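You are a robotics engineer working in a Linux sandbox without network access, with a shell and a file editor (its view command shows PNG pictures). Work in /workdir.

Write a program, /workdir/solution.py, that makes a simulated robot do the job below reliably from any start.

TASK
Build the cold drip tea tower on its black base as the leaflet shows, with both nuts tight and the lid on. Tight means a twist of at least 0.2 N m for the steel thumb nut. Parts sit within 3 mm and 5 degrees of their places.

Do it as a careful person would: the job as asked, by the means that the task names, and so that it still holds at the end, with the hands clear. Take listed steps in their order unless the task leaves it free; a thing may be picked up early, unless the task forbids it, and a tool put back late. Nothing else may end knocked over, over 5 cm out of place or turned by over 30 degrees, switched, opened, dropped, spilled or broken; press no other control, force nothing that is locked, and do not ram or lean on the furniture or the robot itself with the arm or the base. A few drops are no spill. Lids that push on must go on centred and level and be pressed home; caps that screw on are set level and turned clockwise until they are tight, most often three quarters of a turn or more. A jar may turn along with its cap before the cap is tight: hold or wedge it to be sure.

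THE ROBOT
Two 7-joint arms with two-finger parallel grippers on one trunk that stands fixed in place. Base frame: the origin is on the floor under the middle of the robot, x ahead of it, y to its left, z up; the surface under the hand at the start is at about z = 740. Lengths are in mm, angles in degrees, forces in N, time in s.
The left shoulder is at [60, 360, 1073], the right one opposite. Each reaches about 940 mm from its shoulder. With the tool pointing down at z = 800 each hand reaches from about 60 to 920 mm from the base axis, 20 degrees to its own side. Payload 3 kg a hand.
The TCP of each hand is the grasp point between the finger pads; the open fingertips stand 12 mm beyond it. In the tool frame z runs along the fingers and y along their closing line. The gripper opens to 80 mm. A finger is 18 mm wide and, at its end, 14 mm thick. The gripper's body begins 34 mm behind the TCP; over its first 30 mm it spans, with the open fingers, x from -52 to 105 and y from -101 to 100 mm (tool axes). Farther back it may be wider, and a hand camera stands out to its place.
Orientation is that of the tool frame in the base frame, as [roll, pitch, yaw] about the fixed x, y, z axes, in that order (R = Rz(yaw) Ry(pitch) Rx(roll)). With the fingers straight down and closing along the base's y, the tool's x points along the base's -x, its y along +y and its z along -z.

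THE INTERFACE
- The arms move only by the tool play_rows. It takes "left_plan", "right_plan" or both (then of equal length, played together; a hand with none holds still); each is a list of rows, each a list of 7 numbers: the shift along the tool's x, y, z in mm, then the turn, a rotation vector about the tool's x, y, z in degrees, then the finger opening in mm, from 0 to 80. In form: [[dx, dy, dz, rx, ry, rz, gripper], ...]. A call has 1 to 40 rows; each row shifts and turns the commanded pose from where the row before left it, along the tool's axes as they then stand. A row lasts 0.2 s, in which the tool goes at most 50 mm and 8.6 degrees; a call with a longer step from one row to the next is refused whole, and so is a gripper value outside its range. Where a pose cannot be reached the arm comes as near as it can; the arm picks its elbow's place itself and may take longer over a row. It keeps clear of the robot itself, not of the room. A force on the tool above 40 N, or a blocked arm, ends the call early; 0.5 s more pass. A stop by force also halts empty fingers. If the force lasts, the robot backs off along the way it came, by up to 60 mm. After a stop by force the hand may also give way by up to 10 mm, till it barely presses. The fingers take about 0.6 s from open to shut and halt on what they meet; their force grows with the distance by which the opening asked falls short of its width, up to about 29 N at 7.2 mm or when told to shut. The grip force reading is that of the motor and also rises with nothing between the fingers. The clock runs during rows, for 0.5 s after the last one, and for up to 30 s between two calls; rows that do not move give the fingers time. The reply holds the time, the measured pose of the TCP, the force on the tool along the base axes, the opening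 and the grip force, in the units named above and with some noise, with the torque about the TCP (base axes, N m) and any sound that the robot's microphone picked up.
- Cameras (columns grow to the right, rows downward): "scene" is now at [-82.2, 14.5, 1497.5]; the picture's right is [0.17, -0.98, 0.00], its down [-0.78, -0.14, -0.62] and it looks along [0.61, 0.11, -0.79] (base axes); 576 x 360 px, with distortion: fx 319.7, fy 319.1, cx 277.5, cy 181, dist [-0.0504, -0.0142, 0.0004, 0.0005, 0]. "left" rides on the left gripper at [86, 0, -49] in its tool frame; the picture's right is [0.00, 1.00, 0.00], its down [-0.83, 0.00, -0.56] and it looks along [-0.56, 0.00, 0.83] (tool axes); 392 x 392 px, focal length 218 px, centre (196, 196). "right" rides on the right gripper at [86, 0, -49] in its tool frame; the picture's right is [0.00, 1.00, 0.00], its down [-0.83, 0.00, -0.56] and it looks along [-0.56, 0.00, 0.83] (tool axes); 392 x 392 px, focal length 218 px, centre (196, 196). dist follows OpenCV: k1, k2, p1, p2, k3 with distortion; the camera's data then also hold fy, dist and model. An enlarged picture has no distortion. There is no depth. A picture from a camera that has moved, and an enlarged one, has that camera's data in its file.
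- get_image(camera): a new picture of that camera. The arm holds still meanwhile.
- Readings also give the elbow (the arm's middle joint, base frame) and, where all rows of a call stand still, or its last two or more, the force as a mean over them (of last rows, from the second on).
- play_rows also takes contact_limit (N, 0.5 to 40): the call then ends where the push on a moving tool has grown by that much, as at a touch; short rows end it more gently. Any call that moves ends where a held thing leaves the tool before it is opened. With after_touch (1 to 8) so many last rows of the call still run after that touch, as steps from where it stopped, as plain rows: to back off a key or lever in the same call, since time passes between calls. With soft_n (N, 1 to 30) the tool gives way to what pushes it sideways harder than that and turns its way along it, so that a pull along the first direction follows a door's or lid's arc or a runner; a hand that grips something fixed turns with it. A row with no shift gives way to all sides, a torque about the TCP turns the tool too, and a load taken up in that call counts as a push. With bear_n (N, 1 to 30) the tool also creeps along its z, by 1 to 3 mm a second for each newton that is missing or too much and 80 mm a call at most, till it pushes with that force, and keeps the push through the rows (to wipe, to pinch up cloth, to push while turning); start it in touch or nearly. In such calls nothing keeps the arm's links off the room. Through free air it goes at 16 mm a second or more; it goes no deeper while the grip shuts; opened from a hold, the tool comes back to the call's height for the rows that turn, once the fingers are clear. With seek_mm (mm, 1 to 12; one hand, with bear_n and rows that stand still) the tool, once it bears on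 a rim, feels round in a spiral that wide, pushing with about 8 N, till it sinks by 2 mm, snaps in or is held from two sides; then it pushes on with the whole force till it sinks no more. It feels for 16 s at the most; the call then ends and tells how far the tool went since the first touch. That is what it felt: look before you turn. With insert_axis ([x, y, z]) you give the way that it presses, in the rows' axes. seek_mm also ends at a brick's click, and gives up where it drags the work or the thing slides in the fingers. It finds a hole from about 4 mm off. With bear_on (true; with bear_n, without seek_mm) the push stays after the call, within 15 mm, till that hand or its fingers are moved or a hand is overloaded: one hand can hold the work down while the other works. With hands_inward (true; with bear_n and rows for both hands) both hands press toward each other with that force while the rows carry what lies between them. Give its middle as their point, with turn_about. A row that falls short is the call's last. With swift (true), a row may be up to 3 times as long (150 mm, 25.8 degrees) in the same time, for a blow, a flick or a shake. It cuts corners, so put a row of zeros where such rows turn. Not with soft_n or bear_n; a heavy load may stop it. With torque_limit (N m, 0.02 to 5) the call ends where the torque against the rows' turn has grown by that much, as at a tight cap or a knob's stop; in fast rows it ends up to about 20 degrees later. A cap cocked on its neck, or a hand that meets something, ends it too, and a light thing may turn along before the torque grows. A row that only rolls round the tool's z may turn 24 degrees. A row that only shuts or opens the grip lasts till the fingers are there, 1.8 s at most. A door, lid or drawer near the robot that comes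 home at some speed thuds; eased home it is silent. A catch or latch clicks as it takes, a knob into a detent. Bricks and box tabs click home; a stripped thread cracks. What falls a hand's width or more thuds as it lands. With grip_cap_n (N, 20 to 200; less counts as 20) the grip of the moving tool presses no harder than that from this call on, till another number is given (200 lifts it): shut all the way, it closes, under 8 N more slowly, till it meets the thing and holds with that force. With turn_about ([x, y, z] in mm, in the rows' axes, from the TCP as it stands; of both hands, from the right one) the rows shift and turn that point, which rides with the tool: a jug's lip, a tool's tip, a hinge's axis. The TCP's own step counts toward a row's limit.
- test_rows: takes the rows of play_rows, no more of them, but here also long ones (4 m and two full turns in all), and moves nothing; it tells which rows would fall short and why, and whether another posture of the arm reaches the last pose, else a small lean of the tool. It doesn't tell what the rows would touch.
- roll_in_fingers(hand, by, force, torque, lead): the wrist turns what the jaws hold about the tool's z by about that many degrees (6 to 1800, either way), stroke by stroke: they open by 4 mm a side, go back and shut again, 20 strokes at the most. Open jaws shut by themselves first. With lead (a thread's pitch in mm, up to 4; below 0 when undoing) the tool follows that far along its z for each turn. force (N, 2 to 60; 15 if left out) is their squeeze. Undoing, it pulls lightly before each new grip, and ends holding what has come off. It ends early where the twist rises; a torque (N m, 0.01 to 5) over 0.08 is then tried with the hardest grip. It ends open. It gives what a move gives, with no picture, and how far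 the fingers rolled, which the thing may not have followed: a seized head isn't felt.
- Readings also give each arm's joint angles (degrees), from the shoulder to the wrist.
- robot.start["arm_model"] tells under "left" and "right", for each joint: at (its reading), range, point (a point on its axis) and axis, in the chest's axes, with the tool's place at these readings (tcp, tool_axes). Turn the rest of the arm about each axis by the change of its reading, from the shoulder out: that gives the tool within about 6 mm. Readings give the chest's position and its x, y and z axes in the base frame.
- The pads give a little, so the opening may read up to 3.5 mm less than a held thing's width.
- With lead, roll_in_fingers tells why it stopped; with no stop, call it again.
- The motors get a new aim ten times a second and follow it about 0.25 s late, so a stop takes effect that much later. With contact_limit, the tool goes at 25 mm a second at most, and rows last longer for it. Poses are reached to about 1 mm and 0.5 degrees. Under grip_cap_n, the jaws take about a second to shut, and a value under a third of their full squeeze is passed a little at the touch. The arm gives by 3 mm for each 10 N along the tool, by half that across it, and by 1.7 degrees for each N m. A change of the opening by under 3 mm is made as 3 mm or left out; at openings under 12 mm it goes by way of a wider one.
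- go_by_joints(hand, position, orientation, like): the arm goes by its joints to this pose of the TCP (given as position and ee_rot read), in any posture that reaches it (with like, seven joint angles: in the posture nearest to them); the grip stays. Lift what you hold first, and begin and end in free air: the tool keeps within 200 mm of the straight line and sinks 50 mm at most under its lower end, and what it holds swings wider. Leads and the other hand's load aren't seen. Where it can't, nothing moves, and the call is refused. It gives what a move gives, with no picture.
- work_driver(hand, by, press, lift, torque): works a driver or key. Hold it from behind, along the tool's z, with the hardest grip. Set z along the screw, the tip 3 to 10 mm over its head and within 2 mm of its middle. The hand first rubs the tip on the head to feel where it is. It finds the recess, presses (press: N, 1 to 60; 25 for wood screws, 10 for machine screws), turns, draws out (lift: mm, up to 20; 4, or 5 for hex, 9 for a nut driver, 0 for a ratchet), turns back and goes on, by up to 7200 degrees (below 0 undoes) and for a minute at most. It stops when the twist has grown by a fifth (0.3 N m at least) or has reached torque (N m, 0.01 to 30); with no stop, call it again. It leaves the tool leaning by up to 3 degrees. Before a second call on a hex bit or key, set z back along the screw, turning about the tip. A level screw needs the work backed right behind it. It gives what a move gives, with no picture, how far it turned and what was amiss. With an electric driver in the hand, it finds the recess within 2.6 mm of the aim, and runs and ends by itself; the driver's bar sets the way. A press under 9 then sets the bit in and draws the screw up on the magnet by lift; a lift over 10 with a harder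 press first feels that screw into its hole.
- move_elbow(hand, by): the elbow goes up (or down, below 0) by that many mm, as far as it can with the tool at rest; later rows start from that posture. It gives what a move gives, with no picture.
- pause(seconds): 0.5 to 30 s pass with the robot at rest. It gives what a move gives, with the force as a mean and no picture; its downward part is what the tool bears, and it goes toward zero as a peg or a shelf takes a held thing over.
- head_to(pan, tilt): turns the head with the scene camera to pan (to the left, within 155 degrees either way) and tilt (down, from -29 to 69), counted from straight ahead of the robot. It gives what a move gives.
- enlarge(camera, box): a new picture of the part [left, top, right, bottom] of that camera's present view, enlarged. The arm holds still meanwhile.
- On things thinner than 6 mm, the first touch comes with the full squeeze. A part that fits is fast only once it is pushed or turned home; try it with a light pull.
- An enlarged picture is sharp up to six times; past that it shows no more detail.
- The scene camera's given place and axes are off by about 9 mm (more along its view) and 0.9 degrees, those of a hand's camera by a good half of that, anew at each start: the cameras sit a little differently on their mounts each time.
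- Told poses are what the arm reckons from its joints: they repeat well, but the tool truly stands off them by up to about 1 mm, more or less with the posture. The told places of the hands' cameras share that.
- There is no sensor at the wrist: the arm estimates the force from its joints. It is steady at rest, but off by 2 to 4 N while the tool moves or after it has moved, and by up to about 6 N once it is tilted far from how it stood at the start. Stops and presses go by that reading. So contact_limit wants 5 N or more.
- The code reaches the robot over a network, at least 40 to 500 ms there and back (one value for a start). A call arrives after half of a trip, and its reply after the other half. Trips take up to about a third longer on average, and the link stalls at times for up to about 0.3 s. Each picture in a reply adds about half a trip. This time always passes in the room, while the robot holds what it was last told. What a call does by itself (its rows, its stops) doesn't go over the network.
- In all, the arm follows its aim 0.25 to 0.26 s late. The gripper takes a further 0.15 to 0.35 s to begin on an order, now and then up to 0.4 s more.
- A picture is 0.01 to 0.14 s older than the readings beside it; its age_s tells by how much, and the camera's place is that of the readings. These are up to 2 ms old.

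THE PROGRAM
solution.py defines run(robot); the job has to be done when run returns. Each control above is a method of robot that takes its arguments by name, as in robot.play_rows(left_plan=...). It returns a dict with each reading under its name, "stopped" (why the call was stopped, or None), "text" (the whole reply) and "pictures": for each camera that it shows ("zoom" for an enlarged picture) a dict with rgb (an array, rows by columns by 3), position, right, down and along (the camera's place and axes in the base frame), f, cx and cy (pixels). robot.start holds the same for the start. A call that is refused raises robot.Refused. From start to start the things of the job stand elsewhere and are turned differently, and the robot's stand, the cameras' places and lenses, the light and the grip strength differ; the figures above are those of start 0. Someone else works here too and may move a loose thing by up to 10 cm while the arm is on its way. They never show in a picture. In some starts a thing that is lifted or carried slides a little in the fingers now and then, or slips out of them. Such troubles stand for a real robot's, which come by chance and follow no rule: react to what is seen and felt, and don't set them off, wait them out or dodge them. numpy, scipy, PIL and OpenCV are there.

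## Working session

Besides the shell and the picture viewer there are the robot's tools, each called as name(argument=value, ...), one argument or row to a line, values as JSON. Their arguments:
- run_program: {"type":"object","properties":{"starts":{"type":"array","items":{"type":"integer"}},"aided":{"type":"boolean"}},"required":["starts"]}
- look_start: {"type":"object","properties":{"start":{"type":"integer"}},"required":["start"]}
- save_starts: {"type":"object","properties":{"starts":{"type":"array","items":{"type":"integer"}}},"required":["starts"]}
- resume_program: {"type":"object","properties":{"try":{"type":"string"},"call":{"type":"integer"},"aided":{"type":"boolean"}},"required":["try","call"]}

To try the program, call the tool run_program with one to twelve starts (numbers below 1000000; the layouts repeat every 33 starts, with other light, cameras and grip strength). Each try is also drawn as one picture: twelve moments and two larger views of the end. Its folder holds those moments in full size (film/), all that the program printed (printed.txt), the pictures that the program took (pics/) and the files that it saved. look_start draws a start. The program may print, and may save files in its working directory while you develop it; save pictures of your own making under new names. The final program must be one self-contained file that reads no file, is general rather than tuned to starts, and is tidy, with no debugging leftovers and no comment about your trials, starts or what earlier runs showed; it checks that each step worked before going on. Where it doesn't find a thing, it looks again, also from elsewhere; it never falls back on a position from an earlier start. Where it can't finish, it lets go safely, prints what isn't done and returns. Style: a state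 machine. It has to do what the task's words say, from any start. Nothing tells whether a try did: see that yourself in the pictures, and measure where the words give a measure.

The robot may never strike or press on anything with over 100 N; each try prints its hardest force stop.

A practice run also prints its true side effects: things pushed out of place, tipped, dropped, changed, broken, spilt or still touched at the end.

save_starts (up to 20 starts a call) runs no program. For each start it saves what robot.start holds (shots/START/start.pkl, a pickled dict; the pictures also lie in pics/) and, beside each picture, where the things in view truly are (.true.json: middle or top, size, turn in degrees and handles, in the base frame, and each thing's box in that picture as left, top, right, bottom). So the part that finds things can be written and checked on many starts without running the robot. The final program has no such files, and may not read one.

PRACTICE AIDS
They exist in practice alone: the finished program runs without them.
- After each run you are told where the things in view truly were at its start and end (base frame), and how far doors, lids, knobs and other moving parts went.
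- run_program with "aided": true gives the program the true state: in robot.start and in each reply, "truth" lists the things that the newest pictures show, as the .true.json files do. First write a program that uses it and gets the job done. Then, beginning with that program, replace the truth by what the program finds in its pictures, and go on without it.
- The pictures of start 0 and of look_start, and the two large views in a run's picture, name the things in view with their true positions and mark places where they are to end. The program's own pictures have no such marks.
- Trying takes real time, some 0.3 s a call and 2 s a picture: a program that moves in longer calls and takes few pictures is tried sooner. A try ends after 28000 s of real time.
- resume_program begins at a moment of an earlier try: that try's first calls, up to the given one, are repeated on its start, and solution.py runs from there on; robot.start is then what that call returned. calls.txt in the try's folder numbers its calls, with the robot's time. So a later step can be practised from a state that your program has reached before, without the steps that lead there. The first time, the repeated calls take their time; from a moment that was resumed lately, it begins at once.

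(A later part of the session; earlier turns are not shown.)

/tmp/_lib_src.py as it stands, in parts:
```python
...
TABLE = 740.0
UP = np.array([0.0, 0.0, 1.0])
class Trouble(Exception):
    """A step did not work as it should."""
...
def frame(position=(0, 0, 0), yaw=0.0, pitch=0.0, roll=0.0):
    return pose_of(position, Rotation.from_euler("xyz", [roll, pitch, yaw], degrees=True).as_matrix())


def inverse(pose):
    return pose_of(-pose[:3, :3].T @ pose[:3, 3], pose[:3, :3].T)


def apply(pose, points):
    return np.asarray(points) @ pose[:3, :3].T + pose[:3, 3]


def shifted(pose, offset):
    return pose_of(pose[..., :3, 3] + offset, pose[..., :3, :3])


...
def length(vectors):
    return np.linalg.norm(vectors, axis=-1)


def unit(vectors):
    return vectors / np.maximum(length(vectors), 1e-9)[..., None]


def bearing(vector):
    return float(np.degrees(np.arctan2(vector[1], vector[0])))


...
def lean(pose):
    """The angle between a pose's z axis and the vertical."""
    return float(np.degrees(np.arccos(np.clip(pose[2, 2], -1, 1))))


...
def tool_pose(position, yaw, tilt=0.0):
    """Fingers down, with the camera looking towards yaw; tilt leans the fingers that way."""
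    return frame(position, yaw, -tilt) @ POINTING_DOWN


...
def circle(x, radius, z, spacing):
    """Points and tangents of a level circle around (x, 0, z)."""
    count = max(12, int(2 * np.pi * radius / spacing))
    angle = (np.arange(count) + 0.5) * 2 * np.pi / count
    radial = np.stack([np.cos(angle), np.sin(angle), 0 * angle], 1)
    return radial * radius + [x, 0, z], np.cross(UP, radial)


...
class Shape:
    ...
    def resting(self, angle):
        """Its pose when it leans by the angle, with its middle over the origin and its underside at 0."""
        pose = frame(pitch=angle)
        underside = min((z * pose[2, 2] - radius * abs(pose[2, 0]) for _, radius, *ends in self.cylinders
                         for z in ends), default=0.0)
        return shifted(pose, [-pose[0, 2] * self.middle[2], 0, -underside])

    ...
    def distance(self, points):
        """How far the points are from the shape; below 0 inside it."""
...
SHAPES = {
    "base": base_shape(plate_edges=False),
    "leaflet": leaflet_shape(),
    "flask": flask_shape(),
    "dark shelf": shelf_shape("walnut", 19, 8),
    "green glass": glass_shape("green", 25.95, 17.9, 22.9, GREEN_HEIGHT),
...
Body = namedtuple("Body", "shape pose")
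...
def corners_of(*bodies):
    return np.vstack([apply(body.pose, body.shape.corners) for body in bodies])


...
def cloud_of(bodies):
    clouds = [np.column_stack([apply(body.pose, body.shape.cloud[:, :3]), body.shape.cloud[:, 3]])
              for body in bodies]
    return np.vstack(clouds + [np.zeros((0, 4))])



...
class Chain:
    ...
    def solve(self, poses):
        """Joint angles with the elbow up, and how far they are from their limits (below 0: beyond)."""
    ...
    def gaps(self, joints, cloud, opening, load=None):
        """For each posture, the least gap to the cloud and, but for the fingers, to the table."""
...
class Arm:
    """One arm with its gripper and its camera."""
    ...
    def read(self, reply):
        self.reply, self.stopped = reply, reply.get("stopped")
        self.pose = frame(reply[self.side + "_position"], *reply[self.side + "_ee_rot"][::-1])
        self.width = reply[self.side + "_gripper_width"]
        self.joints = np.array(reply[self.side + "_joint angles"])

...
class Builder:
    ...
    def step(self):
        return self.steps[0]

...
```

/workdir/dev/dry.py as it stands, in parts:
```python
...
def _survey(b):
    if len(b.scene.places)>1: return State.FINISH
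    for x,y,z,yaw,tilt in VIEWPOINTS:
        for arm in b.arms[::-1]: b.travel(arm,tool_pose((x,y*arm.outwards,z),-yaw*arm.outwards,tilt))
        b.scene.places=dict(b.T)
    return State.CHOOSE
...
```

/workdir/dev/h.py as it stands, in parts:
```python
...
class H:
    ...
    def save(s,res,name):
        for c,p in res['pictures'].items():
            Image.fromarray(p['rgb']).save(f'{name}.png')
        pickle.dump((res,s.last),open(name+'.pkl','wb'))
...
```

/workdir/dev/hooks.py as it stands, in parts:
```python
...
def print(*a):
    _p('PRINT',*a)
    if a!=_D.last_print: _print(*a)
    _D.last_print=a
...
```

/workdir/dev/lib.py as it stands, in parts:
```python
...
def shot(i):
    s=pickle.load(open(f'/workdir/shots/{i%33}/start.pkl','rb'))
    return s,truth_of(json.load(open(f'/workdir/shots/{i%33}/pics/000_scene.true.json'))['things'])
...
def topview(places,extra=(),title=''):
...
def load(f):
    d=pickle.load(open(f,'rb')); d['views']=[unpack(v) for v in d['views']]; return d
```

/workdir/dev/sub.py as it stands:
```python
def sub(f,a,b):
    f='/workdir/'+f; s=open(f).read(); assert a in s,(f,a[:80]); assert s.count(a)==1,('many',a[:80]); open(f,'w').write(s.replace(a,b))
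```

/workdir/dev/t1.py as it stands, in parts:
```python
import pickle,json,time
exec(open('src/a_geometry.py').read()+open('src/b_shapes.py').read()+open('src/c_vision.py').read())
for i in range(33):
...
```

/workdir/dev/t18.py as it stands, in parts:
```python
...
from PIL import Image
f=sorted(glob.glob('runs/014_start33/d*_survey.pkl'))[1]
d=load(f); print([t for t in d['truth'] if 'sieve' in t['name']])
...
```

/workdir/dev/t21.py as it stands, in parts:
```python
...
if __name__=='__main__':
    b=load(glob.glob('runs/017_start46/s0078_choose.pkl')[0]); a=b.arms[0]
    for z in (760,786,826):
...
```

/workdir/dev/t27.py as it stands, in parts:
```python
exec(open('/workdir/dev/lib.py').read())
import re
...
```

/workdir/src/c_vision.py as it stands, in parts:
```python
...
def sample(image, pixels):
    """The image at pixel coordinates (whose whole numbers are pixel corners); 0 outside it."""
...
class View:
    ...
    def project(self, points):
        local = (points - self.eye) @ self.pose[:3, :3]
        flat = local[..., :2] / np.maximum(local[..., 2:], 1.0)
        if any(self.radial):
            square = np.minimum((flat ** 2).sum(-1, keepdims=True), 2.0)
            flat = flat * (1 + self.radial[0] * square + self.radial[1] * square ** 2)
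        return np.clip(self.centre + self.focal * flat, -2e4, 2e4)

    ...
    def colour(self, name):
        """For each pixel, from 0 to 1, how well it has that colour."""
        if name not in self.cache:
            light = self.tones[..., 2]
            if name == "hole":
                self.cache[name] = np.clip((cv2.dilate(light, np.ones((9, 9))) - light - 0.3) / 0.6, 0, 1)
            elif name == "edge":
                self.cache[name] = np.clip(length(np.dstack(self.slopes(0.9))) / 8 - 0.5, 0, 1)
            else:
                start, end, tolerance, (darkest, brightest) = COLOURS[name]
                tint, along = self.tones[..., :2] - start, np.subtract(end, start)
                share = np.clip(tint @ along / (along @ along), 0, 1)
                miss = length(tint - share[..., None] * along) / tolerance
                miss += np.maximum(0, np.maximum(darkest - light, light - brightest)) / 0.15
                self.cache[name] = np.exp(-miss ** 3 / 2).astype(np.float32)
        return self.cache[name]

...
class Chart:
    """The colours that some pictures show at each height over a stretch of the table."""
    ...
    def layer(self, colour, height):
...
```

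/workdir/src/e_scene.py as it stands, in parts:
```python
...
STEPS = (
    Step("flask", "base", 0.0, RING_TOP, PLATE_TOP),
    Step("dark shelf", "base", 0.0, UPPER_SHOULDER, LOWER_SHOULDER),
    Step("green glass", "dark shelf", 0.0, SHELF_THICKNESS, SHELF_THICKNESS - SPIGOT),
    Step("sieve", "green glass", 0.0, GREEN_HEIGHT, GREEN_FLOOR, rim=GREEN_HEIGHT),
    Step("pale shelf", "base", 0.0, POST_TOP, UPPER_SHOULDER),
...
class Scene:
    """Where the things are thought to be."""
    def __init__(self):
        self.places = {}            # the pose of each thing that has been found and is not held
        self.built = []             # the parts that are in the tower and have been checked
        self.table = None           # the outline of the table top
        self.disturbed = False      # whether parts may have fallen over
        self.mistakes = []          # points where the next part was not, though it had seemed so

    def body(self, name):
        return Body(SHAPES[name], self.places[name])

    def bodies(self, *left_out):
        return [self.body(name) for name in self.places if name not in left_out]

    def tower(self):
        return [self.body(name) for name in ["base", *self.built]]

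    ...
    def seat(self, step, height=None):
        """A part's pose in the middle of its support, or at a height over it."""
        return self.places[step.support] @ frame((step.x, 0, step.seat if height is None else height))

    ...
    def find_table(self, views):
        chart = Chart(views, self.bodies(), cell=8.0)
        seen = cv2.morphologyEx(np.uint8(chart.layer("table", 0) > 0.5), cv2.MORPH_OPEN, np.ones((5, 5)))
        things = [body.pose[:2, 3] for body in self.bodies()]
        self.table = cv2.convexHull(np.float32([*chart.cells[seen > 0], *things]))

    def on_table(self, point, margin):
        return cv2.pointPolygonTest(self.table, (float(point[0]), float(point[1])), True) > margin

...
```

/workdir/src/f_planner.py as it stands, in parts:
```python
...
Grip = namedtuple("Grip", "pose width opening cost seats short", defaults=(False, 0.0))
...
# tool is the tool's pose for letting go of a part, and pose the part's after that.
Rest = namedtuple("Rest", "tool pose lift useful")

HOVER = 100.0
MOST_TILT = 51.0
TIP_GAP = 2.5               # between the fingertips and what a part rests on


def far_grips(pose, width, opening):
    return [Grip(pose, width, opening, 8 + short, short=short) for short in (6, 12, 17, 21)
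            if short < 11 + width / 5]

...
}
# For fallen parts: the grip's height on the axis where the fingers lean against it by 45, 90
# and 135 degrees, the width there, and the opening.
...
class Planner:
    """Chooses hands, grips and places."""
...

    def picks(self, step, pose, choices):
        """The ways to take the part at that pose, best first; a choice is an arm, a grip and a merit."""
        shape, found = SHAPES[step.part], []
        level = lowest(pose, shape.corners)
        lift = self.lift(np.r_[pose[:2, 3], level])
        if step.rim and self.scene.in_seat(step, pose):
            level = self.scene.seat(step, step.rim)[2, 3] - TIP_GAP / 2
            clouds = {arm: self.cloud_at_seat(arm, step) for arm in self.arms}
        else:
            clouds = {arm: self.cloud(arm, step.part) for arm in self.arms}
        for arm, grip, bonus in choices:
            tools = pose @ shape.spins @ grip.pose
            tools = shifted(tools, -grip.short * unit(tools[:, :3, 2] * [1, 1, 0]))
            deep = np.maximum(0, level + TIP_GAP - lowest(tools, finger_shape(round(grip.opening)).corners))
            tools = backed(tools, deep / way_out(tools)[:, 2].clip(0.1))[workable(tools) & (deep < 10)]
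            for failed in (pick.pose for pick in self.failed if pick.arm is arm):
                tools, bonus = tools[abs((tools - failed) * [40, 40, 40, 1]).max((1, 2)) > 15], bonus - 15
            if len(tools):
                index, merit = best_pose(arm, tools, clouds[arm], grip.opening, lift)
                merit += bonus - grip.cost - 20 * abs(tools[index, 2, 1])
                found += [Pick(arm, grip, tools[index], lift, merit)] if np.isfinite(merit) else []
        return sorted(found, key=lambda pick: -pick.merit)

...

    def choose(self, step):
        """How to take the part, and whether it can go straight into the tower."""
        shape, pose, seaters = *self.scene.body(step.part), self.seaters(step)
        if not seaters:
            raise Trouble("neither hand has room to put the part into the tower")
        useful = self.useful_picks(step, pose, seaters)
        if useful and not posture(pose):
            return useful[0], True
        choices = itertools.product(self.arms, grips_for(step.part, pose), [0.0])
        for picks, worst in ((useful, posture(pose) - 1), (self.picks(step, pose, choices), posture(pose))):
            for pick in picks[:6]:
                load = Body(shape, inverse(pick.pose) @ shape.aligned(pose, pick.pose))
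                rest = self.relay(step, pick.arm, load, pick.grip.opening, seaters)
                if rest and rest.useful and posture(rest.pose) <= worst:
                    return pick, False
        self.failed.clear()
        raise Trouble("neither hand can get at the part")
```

View /workdir/v/a.png

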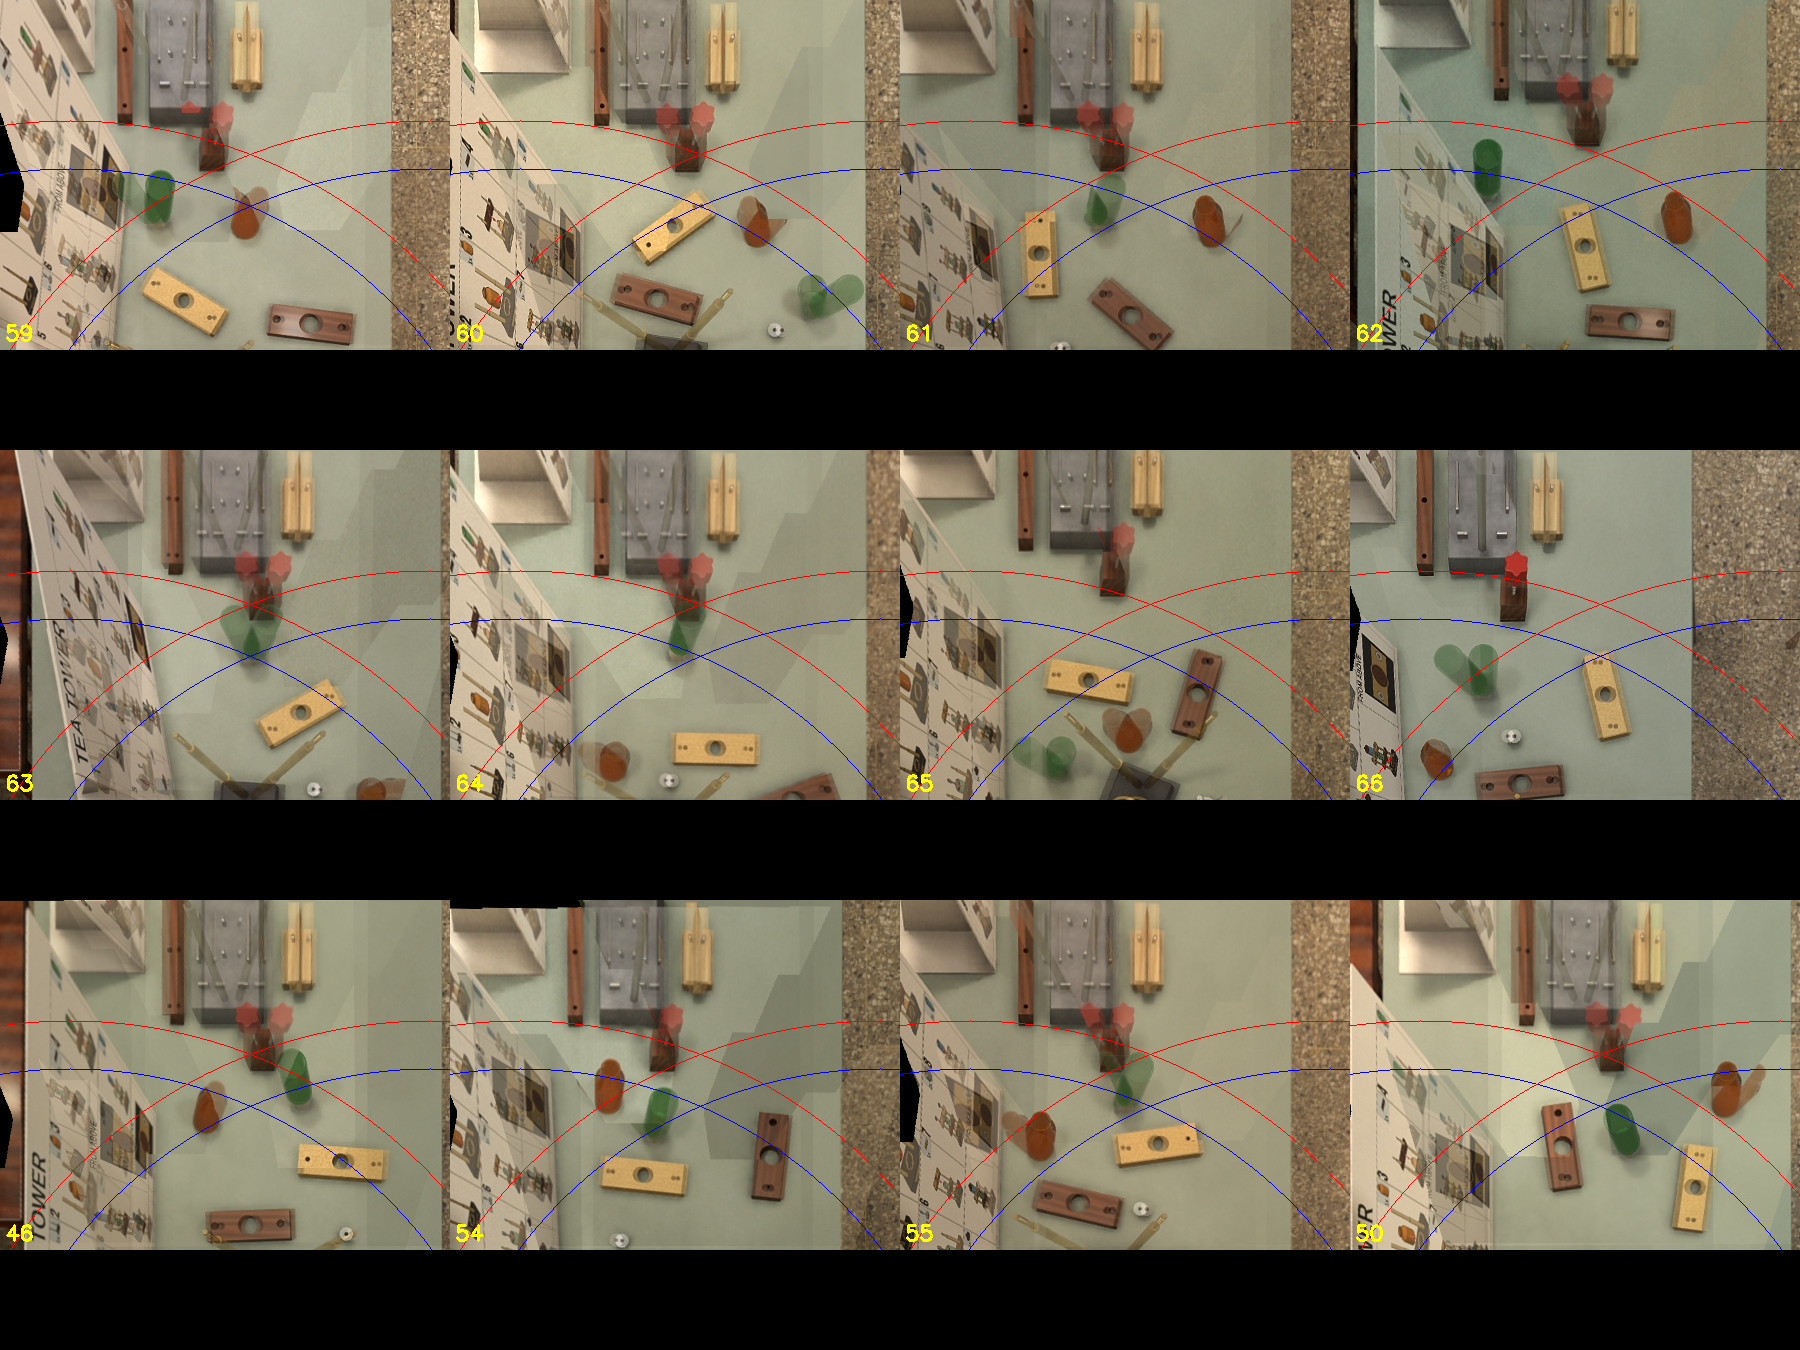

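```bash
cd /workdir; export OMP_NUM_THREADS=1; cat > /tmp/p.py <<'E'
exec(open('/workdir/dev/sub.py').read())
sub('src/c_vision.py','''            elif name == "edge":''','''            elif name == "not table":
                self.cache[name] = 1 - self.colour("table")
            elif name == "edge":''')
sub('src/e_scene.py','''        self.table = cv2.convexHull(np.float32([*chart.cells[seen > 0], *things]))
''','''        self.table = cv2.convexHull(np.float32([*chart.cells[seen > 0], *things]))
        taken = cv2.morphologyEx(np.uint8(chart.layer("not table", 0) > 0.85), cv2.MORPH_OPEN, np.ones((3, 3)))
        self.clutter = np.column_stack([chart.cells[taken > 0], np.full(taken.sum(), TABLE + 10)])
''')
sub('src/e_scene.py','''        self.disturbed = False ''','''        self.clutter = None         # points where there is no bare table, nor a thing of the job
        self.disturbed = False ''')
E
python3 /tmp/p.py; cat > dev/t28.py <<'E'
exec(open('/workdir/dev/lib.py').read())
ims=[]
for r in sorted(glob.glob('runs/021*'))[:8]+['runs/017_start46','runs/020_start54','runs/020_start55','runs/020_start50']:
    d=load(sorted(glob.glob(r+'/d*_survey.pkl'))[-1]); v=d['views']
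    sc=Scene(); sc.places=d['places']; sc.find_table(v)
    ch=Chart(v,[],(600,-400),(1100,500),2.0)
    pts=np.dstack([ch.cells,np.full(ch.cells.shape[:2],TABLE)]); tot=0
    for w,m in zip(v,ch.masks): tot=tot+sample(np.dstack([w.rgb*m[...,None],m]).astype(np.float32),w.project(pts))
    im=np.uint8(tot[...,:3]/np.maximum(tot[...,3:],.5))[::-1,::-1].copy()
    px=lambda x,y:(int((500-y)/2),int((1100-x)/2))
    for x,y,_ in sc.clutter: cv2.circle(im,px(x,y),1,(255,0,255),-1)
    for y in (360,-360): cv2.circle(im,px(60,y),905//2,(0,0,255),1)
    cv2.putText(im,r[-2:],(5,240),0,0.7,(255,255,0),2); ims.append(im)
from PIL import Image
Image.fromarray(np.vstack([np.hstack(ims[k:k+3]) for k in range(0,12,3)])).save('v/a.png')
E
python3 dev/t28.py
```

```text
(no output)
```

View /workdir/v/a.png

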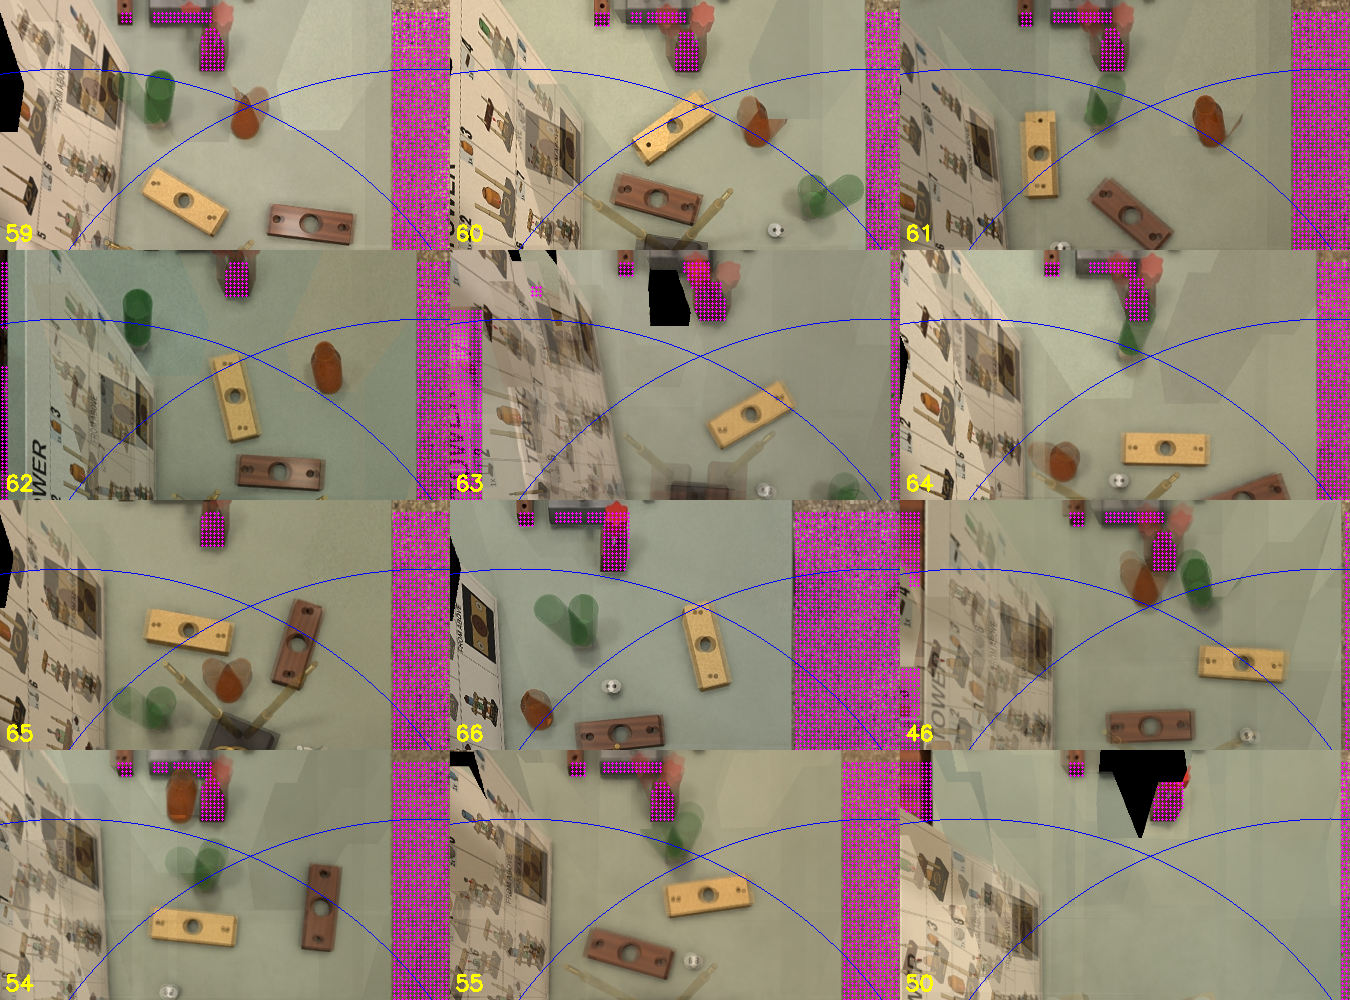

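```bash
cd /workdir; cp -r src /tmp/src_before_rake; cat dev/mc.py; cat dev/dry.py; grep -l "" runs/02[01]*/d*_survey.pkl runs/017*/d*_survey.pkl runs/016*/d*_survey.pkl | sed 's/.*start\([0-9]*\).*/\1/' | sort -un | tr '\n' ' '
```

```text
"""mc.py "range(..)" [part]: can the planner get at a fallen part?"""
exec(open('/workdir/dev/lib.py').read())
class R: pass
def case(seed,part=None):
    rng=np.random.default_rng(seed); s,T=shot(seed%33); r=R(); r.start=s
    arms=[Arm(r,'left'),Arm(r,'right')]; sc=Scene(); sc.places=dict(T); pl=Planner(sc,arms)
    sc.table=cv2.convexHull(np.float32([[213,-300],[1100,-300],[1100,500],[213,500]]))
    k=rng.integers(9) if part is None else [s.part for s in STEPS].index(part); st=STEPS[k]; sh=SHAPES[st.part]
    for s in STEPS[:k]: sc.places[s.part]=sc.seat(s); sc.built.append(s.part)
    while True:
        ang=rng.choice(sh.leans[1:] or [0]); a=T[st.part][:3,3]; b=T['base'][:3,3]
        at=a+(b-a)*rng.uniform(0,1)*(rng.random()<0.5)+[*rng.normal(size=2)*55,0]
        p=frame(at,rng.uniform(0,360))@sh.resting(ang)
        pts=apply(p,np.vstack([sh.corners,sh.cloud[:,:3]]))
        if at[0]>225 and min(o.shape.distance(apply(inverse(o.pose),pts)).min() for o in sc.bodies(st.part))>0 and SHAPES['leaflet'].distance(apply(inverse(T['leaflet']),at))>5: break
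    sc.places[st.part]=p; sc.disturbed=True
    return pl,st,ang,min(length((at-a.chain.shoulder)[:2]) for a in arms)
if __name__=='__main__':
  for seed in eval(sys.argv[1]):
    pl,st,ang,rad=case(seed,*sys.argv[2:]); t=time.time()
    try:
        res=pl.choose(st); pick=res[-2]; out=f'ok {res[0].part if len(res)>2 and res[0] is not st else ""} {"direct" if res[-1] else ""} w{pick.grip.width:.0f} tilt {180-lean(pick.pose):.0f}'
    except Trouble as e:
        out='FAIL '+str(e)[:30]; sc=pl.scene; keep=dict(sc.places); who=[]
        for n in [n for n in keep if n not in sc.built and n!=st.part and n!='base' and (n=='leaflet' or apart(keep[n],keep[st.part])[0]<230)]+['']:
            sc.places={k:v for k,v in keep.items() if k!=n} if n else {k:v for k,v in keep.items() if k in sc.built or k in('base','leaflet',st.part)}
            if pl.picks(st,keep[st.part],list(itertools.product(pl.arms,grips_for(st.part,keep[st.part]),[0.0]))): who.append(n or 'ALL-LOOSE')
        sc.places=keep; out+=f' free without {who}'
        from PIL import Image; Image.fromarray(topview(keep,[sc.body(st.part)],str(seed))).save(f'/workdir/v/mc_{seed}.png')
    print(seed,st.part,f'lean {ang:.0f} r{rad:.0f} {time.time()-t:.0f}s',out,flush=True)
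"""dry.py all | fallen N [part] : kinematic dry run, vision replaced by the truth"""
exec(open('/workdir/dev/lib.py').read())
import io,contextlib
class Refused(Exception): pass
class Fake:
    Refused=Refused
    def __init__(s,start):
        s.start=start; s.r={k:v for k,v in start.items() if k not in('pictures',)}; s.calls=0; s.notes=[]; s.swings=0
        s.pose={a:frame(start[a+'_position'],*start[a+'_ee_rot'][::-1]) for a in('left','right')}
    def reply(s,side,joints,stopped=None):
        p=s.pose[side]; s.calls+=1
        s.r[side+'_position']=p[:3,3].copy(); s.r[side+'_ee_rot']=Rotation.from_matrix(p[:3,:3]).as_euler('xyz',degrees=True)
        s.r[side+'_joint angles']=joints; s.r['stopped']=stopped
        return dict(s.r)
    def arm(s,side): return s.b.arms[side=='right']
    def play_rows(s,left_plan=None,right_plan=None,**k):
        side='left' if left_plan else 'right'; rows=left_plan or right_plan; arm=s.arm(side); ps=[]
        for r in rows:
            if length(np.array(r[:3]))>50 or length(np.array(r[3:6]))>8.6: raise Refused(str(r))
            s.pose[side]=s.pose[side]@motion(np.array(r[:6])); ps.append(s.pose[side])
        j,e=arm.chain.solve(np.array(ps))
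        if e.min()<-3: s.notes.append(f'{s.state}:{s.b.steps[0].part} ease {e.min():.0f}')
        w=rows[-1][6]; pk=s.b.pick
        if pk and pk.arm is arm and (arm.load or s.state=='grasp') : w=max(w,pk.grip.width-1.5)
        s.r[side+'_gripper_width']=w
        if s.b.steps and 'base' in s.b.scene.places:
            st=s.b.step; g=arm.chain.gaps(j[::3],s.b.planner.cloud_at_seat(arm,st) if st.rim and st.support in s.b.scene.places else s.b.planner.cloud(arm,st.part),w).min()
            if g<1.5: s.notes.append(f'{s.state}:{st.part} gap {g:.1f}')
        return s.reply(side,j[-1])
    def go_by_joints(s,hand,position,orientation,like):
        s.pose[hand]=frame(position,*orientation[::-1]); s.swings+=1; return s.reply(hand,np.array(like))
    def roll_in_fingers(s,hand,**k):
        s.r[hand+'_gripper_width']=37; return s.reply(hand,s.r[hand+'_joint angles'],'torque asked for')
Arm.look=lambda *a,**k:None
for n in('locate','confirm','adjust','find_in_tower'): setattr(Scene,n,lambda *a,**k:True)
Scene.find_in_tower=lambda s,st,v:st.part in s.places
Scene.review=lambda *a:[]; Scene.inspect=lambda *a:True; Builder.sight_part=lambda *a:True; Builder.load_in=lambda b,v:b.arm.held
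Builder.measure_load=lambda b,v:b.arm.held
def _cal(b):
    for arm in b.arms:
        vs=b.planner.views_of_base(arm)
        if len(vs)<5: b.robot.notes.append(f'{arm.side} {len(vs)} views')
        for p in vs: b.travel(arm,p)
    return State.SURVEY
def _survey(b):
    if len(b.scene.places)>1: return State.FINISH
    for x,y,z,yaw,tilt in VIEWPOINTS:
        for arm in b.arms[::-1]: b.travel(arm,tool_pose((x,y*arm.outwards,z),-yaw*arm.outwards,tilt))
        b.scene.places=dict(b.T)
    return State.CHOOSE
def _base(b): b.scene.places['base']=b.T['base']; return State.CALIBRATE
Builder.calibrate=_cal; Builder.survey=_survey; Builder.find_base=_base
for st in State:
    if st is not State.DONE:
        def w(name):
            f=getattr(Builder,name)
            def g(b):
                b.robot.state=name; r=f(b)
                if name=='approach': b.robot.picks.append(f"{b.step.part.replace(' glass','').replace(' shelf','')[:6]}:{b.arm.side[0]}{'' if b.direct else '*'}{b.pick.grip.width:.0f}/{180-lean(b.pick.pose):.0f}/L{lean(b.scene.places[b.step.part]):.0f}")
                return r
            setattr(Builder,name,g)
        w(st.value)
RouteGap=[]
_route=Arm.route
def make(i):
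    s,T=shot(i); r=Fake(s); b=r.b=Builder(r); b.T=T; r.picks=[]
    b.scene.table=cv2.convexHull(np.float32([[200,-400],[1100,-400],[1100,440],[200,440]]))
    return r,b,T
def go(r,b,tag):
    t=time.time(); o=io.StringIO()
    with contextlib.redirect_stdout(o): b.run()
    print(tag,f'{time.time()-t:.0f}s c{r.calls} sw{r.swings}',' '.join(p for p in r.picks if '*' in p or 'pale' in p or sys.argv[1]!='all'),sorted(set(r.notes)) or '',o.getvalue().replace('The tower is built.','').replace('\n',' | ')[:260],flush=True)
if sys.argv[1]=='all':
    for i in (range(33) if len(sys.argv)<3 else eval(sys.argv[2])):
        r,b,T=make(i); go(r,b,i)
elif sys.argv[1]=='fallen':
    for seed in eval(sys.argv[2]):
        rng=np.random.default_rng(seed); i=seed%33; r,b,T=make(i)
        k=rng.choice([0,2,3,5,7,8]) if len(sys.argv)<4 else [s.part for s in STEPS].index(sys.argv[3]); st=STEPS[k]; sh=SHAPES[st.part]
        b.scene.places=dict(T)
        for s in STEPS[:k]: b.scene.places[s.part]=b.scene.seat(s); b.scene.built.append(s.part)
        b.steps=[st]
        while True:
            ang=rng.choice(sh.leans[1:]); p=frame(T[st.part][:3,3]+[*rng.normal(size=2)*30,0],rng.uniform(0,360))@sh.resting(ang)
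            if min(o.shape.distance(apply(inverse(o.pose),apply(p,sh.corners))).min() for o in b.scene.bodies(st.part))>3: break
        b.scene.places[st.part]=p
        def park(b=b):
            for a in b.arms: b.robot.go_by_joints(a.side,a.home[:3,3],[180,0,180],a.chain.solve(a.home[None])[0][0]); a.read(dict(b.robot.r)); a.aim=a.pose
            return State.CHOOSE
        b.park=park
        go(r,b,f'{seed} r{min(length((p[:3,3]-a.chain.shoulder)[:2]) for a in b.arms):.0f}')
35 36 37 38 39 40 41 42 43 44 45 46 47 48 49 50 51 52 53 54 55 56 57 58 59 60 61 62 63 64 65 66 67 68 69 70 
```

```bash
cd /workdir; export OMP_NUM_THREADS=1; cat > /tmp/p.py <<'E'
exec(open('/workdir/dev/sub.py').read())
sub('src/e_scene.py','''        self.clutter = np.column_stack([chart.cells[taken > 0], np.full(taken.sum(), TABLE + 10)])
''','''        self.clutter = np.column_stack([chart.cells[taken > 0], np.tile([TABLE + 10, 4], (taken.sum(), 1))])
''')
sub('src/e_scene.py','''        self.clutter = None         # points where there is no bare table, nor a thing of the job
''','''        self.clutter = None         # a cloud of what is neither bare table nor a thing of the job
''')
sub('src/f_planner.py','''Rest = namedtuple("Rest", "tool pose lift useful")
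''','''Rest = namedtuple("Rest", "tool pose lift useful")
# From the pose tool, a held shelf goes straight along the vector way and pushes a part with its side.
Stroke = namedtuple("Stroke", "tool way merit")
''')
sub('src/f_planner.py','''rests on


def far_grips''','''rests on
NEAR = 830.0                # a part that is no farther from a shoulder gains nothing by a stroke
RUN_UP = 7.0                # of a stroke, before it meets the part


def far_grips''')
sub('src/f_planner.py','''# For fallen parts: the grip''','''RAKE_GRIPS = [Grip(tool_pose((-68, 0, 17), 0, tilt), 58, 80, 0) for tilt in (25, 35, 45)]
# For fallen parts: the grip''')
sub('src/f_planner.py','''    def picks(self, step, pose, choices):''','''    def stroke(self, name, shelf, arm, held):
        """The stroke by which a shelf, held at that pose, brings the part nearest; or None."""
        part, strokes = self.scene.body(name), []
        middle = np.r_[apply(part.pose, part.shape.middle)[:2], TABLE + 4]
        cloud = np.vstack([self.cloud(arm, name, shelf), self.scene.clutter])

        def too_far(point):
            return max(0.0, min(length((point - each.chain.shoulder)[:2]) for each in self.arms) - NEAR)

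        def room(shift):
            local = apply(inverse(shifted(part.pose, shift)), cloud[:, :3])
            return (part.shape.distance(local) - cloud[:, 3]).min()

        for heading in range(0, 360, 6):
            ahead = frame(yaw=heading)[:3, 0]
            behind = ((middle - corners_of(part)) @ ahead).max() + 29 + RUN_UP
            for way in range(20, 150, 20):
                gain = too_far(middle) - too_far(middle + way * ahead)
                if gain < way / 6 or room(way * ahead) < min(6.0, room(0 * ahead)):
                    break
                for turn in (90, -90):
                    tool = frame(middle - behind * ahead, heading + turn) @ frame((-66, 0, 0)) @ inverse(held)
                    strokes.append(Stroke(tool, (way + RUN_UP) * ahead, gain - way / 8))
        strokes.sort(key=lambda stroke: -stroke.merit)
        for stroke in strokes:
            ends = [0 * UP, stroke.way, stroke.way / 2, HOVER * UP, stroke.way + HOVER * UP]
            if too_far(stroke.tool[:3, 3]) < 90:
                joints, ease = arm.chain.solve(shifted(stroke.tool, np.array(ends)))
                if ease.min() >= 0 and arm.chain.gaps(joints, cloud, 58, Body(SHAPES[shelf], held)).min() > 3:
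                    return stroke
        return None

    def rakers(self, name, shelf):
        """The pairs of arm and grip with which the shelf can draw the part nearer, each with its merit."""
        strokes = [(arm, grip, self.stroke(name, shelf, arm, inverse(grip.pose)))
                   for arm in self.arms for grip in RAKE_GRIPS]
        return [(arm, grip, stroke.merit) for arm, grip, stroke in strokes if stroke]

    def picks(self, step, pose, choices):''')
sub('src/f_planner.py','''    def choose(self, step):
        """How to take the part, and whether it can go straight into the tower."""
        shape, pose, seaters = *self.scene.body(step.part), self.seaters(step)
        if not seaters:
            raise Trouble("neither hand has room to put the part into the tower")
''','''    def choose(self, step, seaters):
        """How to take the part, and whether that is one of the wanted grips already; or None."""
        shape, pose = self.scene.body(step.part)
''')
sub('src/f_planner.py','''        self.failed.clear()
        raise Trouble("neither hand can get at the part")
''','''        return None
''')
E
python3 /tmp/p.py; cat > dev/mc2.py <<'E'
"""mc2.py seeds [part] [fallen]: parts moved out of reach; can the rake get them?"""
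exec(open('/workdir/dev/lib.py').read())
import re
class R: pass
def layout(i):
    f=f'/tmp/layout{i}.pkl'
    if not os.path.exists(f):
        r=[r for r in sorted(glob.glob('/workdir/runs/0[12]*_start*')) if int(r[-2:].lstrip('t'))%33==i and r.split('/')[-1]>='016' and glob.glob(r+'/d*_survey.pkl')][-1]
        d=load(sorted(glob.glob(r+'/d*_survey.pkl'))[0]); sc=Scene(); sc.places=d['places']; sc.find_table(d['views'])
        pickle.dump((sc.places,sc.table,sc.clutter),open(f,'wb'))
    return pickle.load(open(f,'rb'))
def case(seed,part,fallen=False):
    rng=np.random.default_rng(seed); s,T=shot(seed%33); r=R(); r.start=s
    arms=[Arm(r,'left'),Arm(r,'right')]; sc=Scene(); P,sc.table,sc.clutter=layout(seed%33); sc.places=dict(T); pl=Planner(sc,arms)
    k=[s.part for s in STEPS].index(part); st=STEPS[k]; sh=SHAPES[part]
    for s in STEPS[:k]: sc.places[s.part]=sc.seat(s); sc.built.append(s.part)
    while True:
        p=frame(T[part][:3,3]+frame(yaw=rng.uniform(0,360))[:3,0]*rng.uniform(50,100),rng.uniform(0,360) if fallen else bearing(T[part][:3,0]))@sh.resting(rng.choice(sh.leans[1:-1]) if fallen else 0)
        cl=np.vstack([cloud_of(sc.bodies(part)),sc.clutter])
        if (sh.distance(apply(inverse(p),cl[:,:3]))-cl[:,3]).min()>4 and SHAPES['leaflet'].distance(apply(inverse(T['leaflet']),p[:3,3]))>20: break
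    sc.places[part]=p
    return pl,st
def rad(pl,n): b=pl.scene.body(n); return min(length((apply(b.pose,b.shape.middle)-a.chain.shoulder)[:2]) for a in pl.arms)
if __name__=='__main__':
  n=0
  for seed in eval(sys.argv[1]):
    pl,st=case(seed,sys.argv[2],len(sys.argv)>3); sc=pl.scene; n+=1; t=time.time()
    if rad(pl,st.part)<(800 if len(sys.argv)>3 else 860) or pl.choose(st,pl.seaters(st)): continue
    out=f'{seed} r{rad(pl,st.part):.0f} {sc.places[st.part][:2,3].round()}'; keep=dict(sc.places); ok=False
    for _ in range(4):
        for sh in [s for s in STEPS if s.part.endswith('shelf') and s.part not in sc.built and s is not st]:
            rk=pl.rakers(st.part,sh.part); ch=rk and pl.choose(sh,rk)
            if ch: break
        else: out+=' NO '+('PICK' if rk else 'STROKE'); break
        arm,grip=(ch[0].arm,ch[0].grip) if ch[1] else max(rk,key=lambda e:e[2])[:2]
        k=pl.stroke(st.part,sh.part,arm,inverse(grip.pose)); sc.places[st.part]=shifted(sc.places[st.part],k.way-RUN_UP*unit(k.way))
        out+=f" | {sh.part[:4]} {'direct' if ch[1] else 'relay'} {arm.side[0]} t{180-lean(grip.pose):.0f} w{length(k.way):.0f} r{rad(pl,st.part):.0f}"
        if pl.choose(st,pl.seaters(st)): ok=True; break
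    if not ok:
        from PIL import Image; im=topview(keep,[Body(SHAPES[st.part],keep[st.part])],str(seed))
        for x,y,*_ in sc.clutter: cv2.circle(im,(int(350-(y-50)*.7),int(700-(x-100)*.7)),2,(255,0,255),-1)
        Image.fromarray(im).save(f'/workdir/v/mc_{seed}.png')
    print('OK  ' if ok else 'FAIL',out,f'{time.time()-t:.0f}s',flush=True)
  print('cases',n)
E
python3 - <<'E'
import sys; sys.argv=['x']
exec(open('/workdir/dev/mc2.py').read().split("if __name__")[0])
for i in range(33): layout(i)
E
(timeout 550 python3 dev/mc2.py "range(330)" flask > /tmp/a.txt 2>&1 &) ; timeout 550 python3 dev/mc2.py "range(264)" "green glass" > /tmp/b.txt 2>&1; sleep 5; cat /tmp/a.txt /tmp/b.txt
```

```text
FAIL 3 r925 [917.  13.] | dark relay r t25 w27 r912 NO STROKE 38s
FAIL 13 r924 [918.  18.] NO STROKE 27s
OK   21 r890 [913. 103.] | dark direct r t25 w27 r877 19s
FAIL 36 r891 [894.  44.] NO STROKE 13s
OK   71 r926 [915.  -5.] | pale relay r t25 w147 r813 41s
FAIL 102 r902 [906.  48.] NO STROKE 18s
OK   104 r925 [ 962. -153.] | dark relay r t25 w87 r894 16s
FAIL 135 r875 [874.  39.] NO STROKE 11s
OK   137 r926 [ 957. -131.] | pale relay r t25 w127 r879 32s
FAIL 153 r931 [968. 151.] NO STROKE 14s
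OK   158 r940 [932.  -9.] | dark direct r t25 w147 r822 24s
FAIL 168 r862 [857.  33.] NO STROKE 12s
OK   191 r942 [933.  -7.] | dark direct r t25 w147 r823 25s
OK   208 r900 [917.  84.] | dark relay r t25 w87 r832 24s
OK   4 r933 [948.  73.] | pale relay r t25 w147 r835 13s
FAIL 29 r929 [983. 246.] NO STROKE 9s
FAIL 34 r976 [1020.  179.] NO STROKE 7s
FAIL 53 r966 [1006. -162.] | pale relay r t25 w87 r953 NO STROKE 13s
OK   55 r934 [935. -33.] | pale direct r t25 w147 r827 16s
FAIL 64 r939 [953.  70.] NO STROKE 10s
FAIL 95 r864 [921. 291.] NO STROKE 9s
FAIL 100 r941 [967. 108.] NO STROKE 8s
FAIL 101 r953 [975.  92.] NO STROKE 8s
OK   119 r958 [1003. -192.] | pale relay r t25 w147 r920 13s
OK   121 r928 [925. -23.] | pale direct r t25 w127 r832 23s
FAIL 133 r961 [1001.  165.] NO STROKE 6s
FAIL 134 r960 [985. 101.] NO STROKE 8s
FAIL 162 r940 [938.  22.] NO STROKE 13s
FAIL 167 r932 [973. 171.] NO STROKE 9s
FAIL 171 r919 [953. 143.] NO STROKE 12s
OK   179 r958 [949.  -4.] | pale direct r t25 w147 r837 17s
FAIL 194 r936 [973. 153.] NO STROKE 10s
FAIL 195 r944 [935.   7.] NO STROKE 18s
OK   218 r957 [ 999. -178.] | pale relay r t25 w147 r921 14s
OK   220 r942 [935.  11.] | pale direct r t25 w147 r827 18s
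FAIL 223 r906 [951. 198.] NO STROKE 10s
FAIL 227 r886 [943. 284.] NO STROKE 12s
FAIL 229 r965 [963. -21.] NO STROKE 8s
FAIL 233 r938 [976. 160.] NO STROKE 8s
```

```bash
cd /workdir && wc -l src/*.py /tmp/src_before_rake/*.py && diff -rq src /tmp/src_before_rake; ls runs | tail -5
```

```text
   125 src/a_geometry.py
   354 src/b_shapes.py
   442 src/c_vision.py
   340 src/d_arm.py
   200 src/e_scene.py
   302 src/f_planner.py
   467 src/g_task.py
   125 /tmp/src_before_rake/a_geometry.py
   354 /tmp/src_before_rake/b_shapes.py
   442 /tmp/src_before_rake/c_vision.py
   340 /tmp/src_before_rake/d_arm.py
   200 /tmp/src_before_rake/e_scene.py
   262 /tmp/src_before_rake/f_planner.py
   467 /tmp/src_before_rake/g_task.py
  4420 total
Files src/e_scene.py and /tmp/src_before_rake/e_scene.py differ
Files src/f_planner.py and /tmp/src_before_rake/f_planner.py differ
021_start66
021_start67
021_start68
021_start69
021_start70
```

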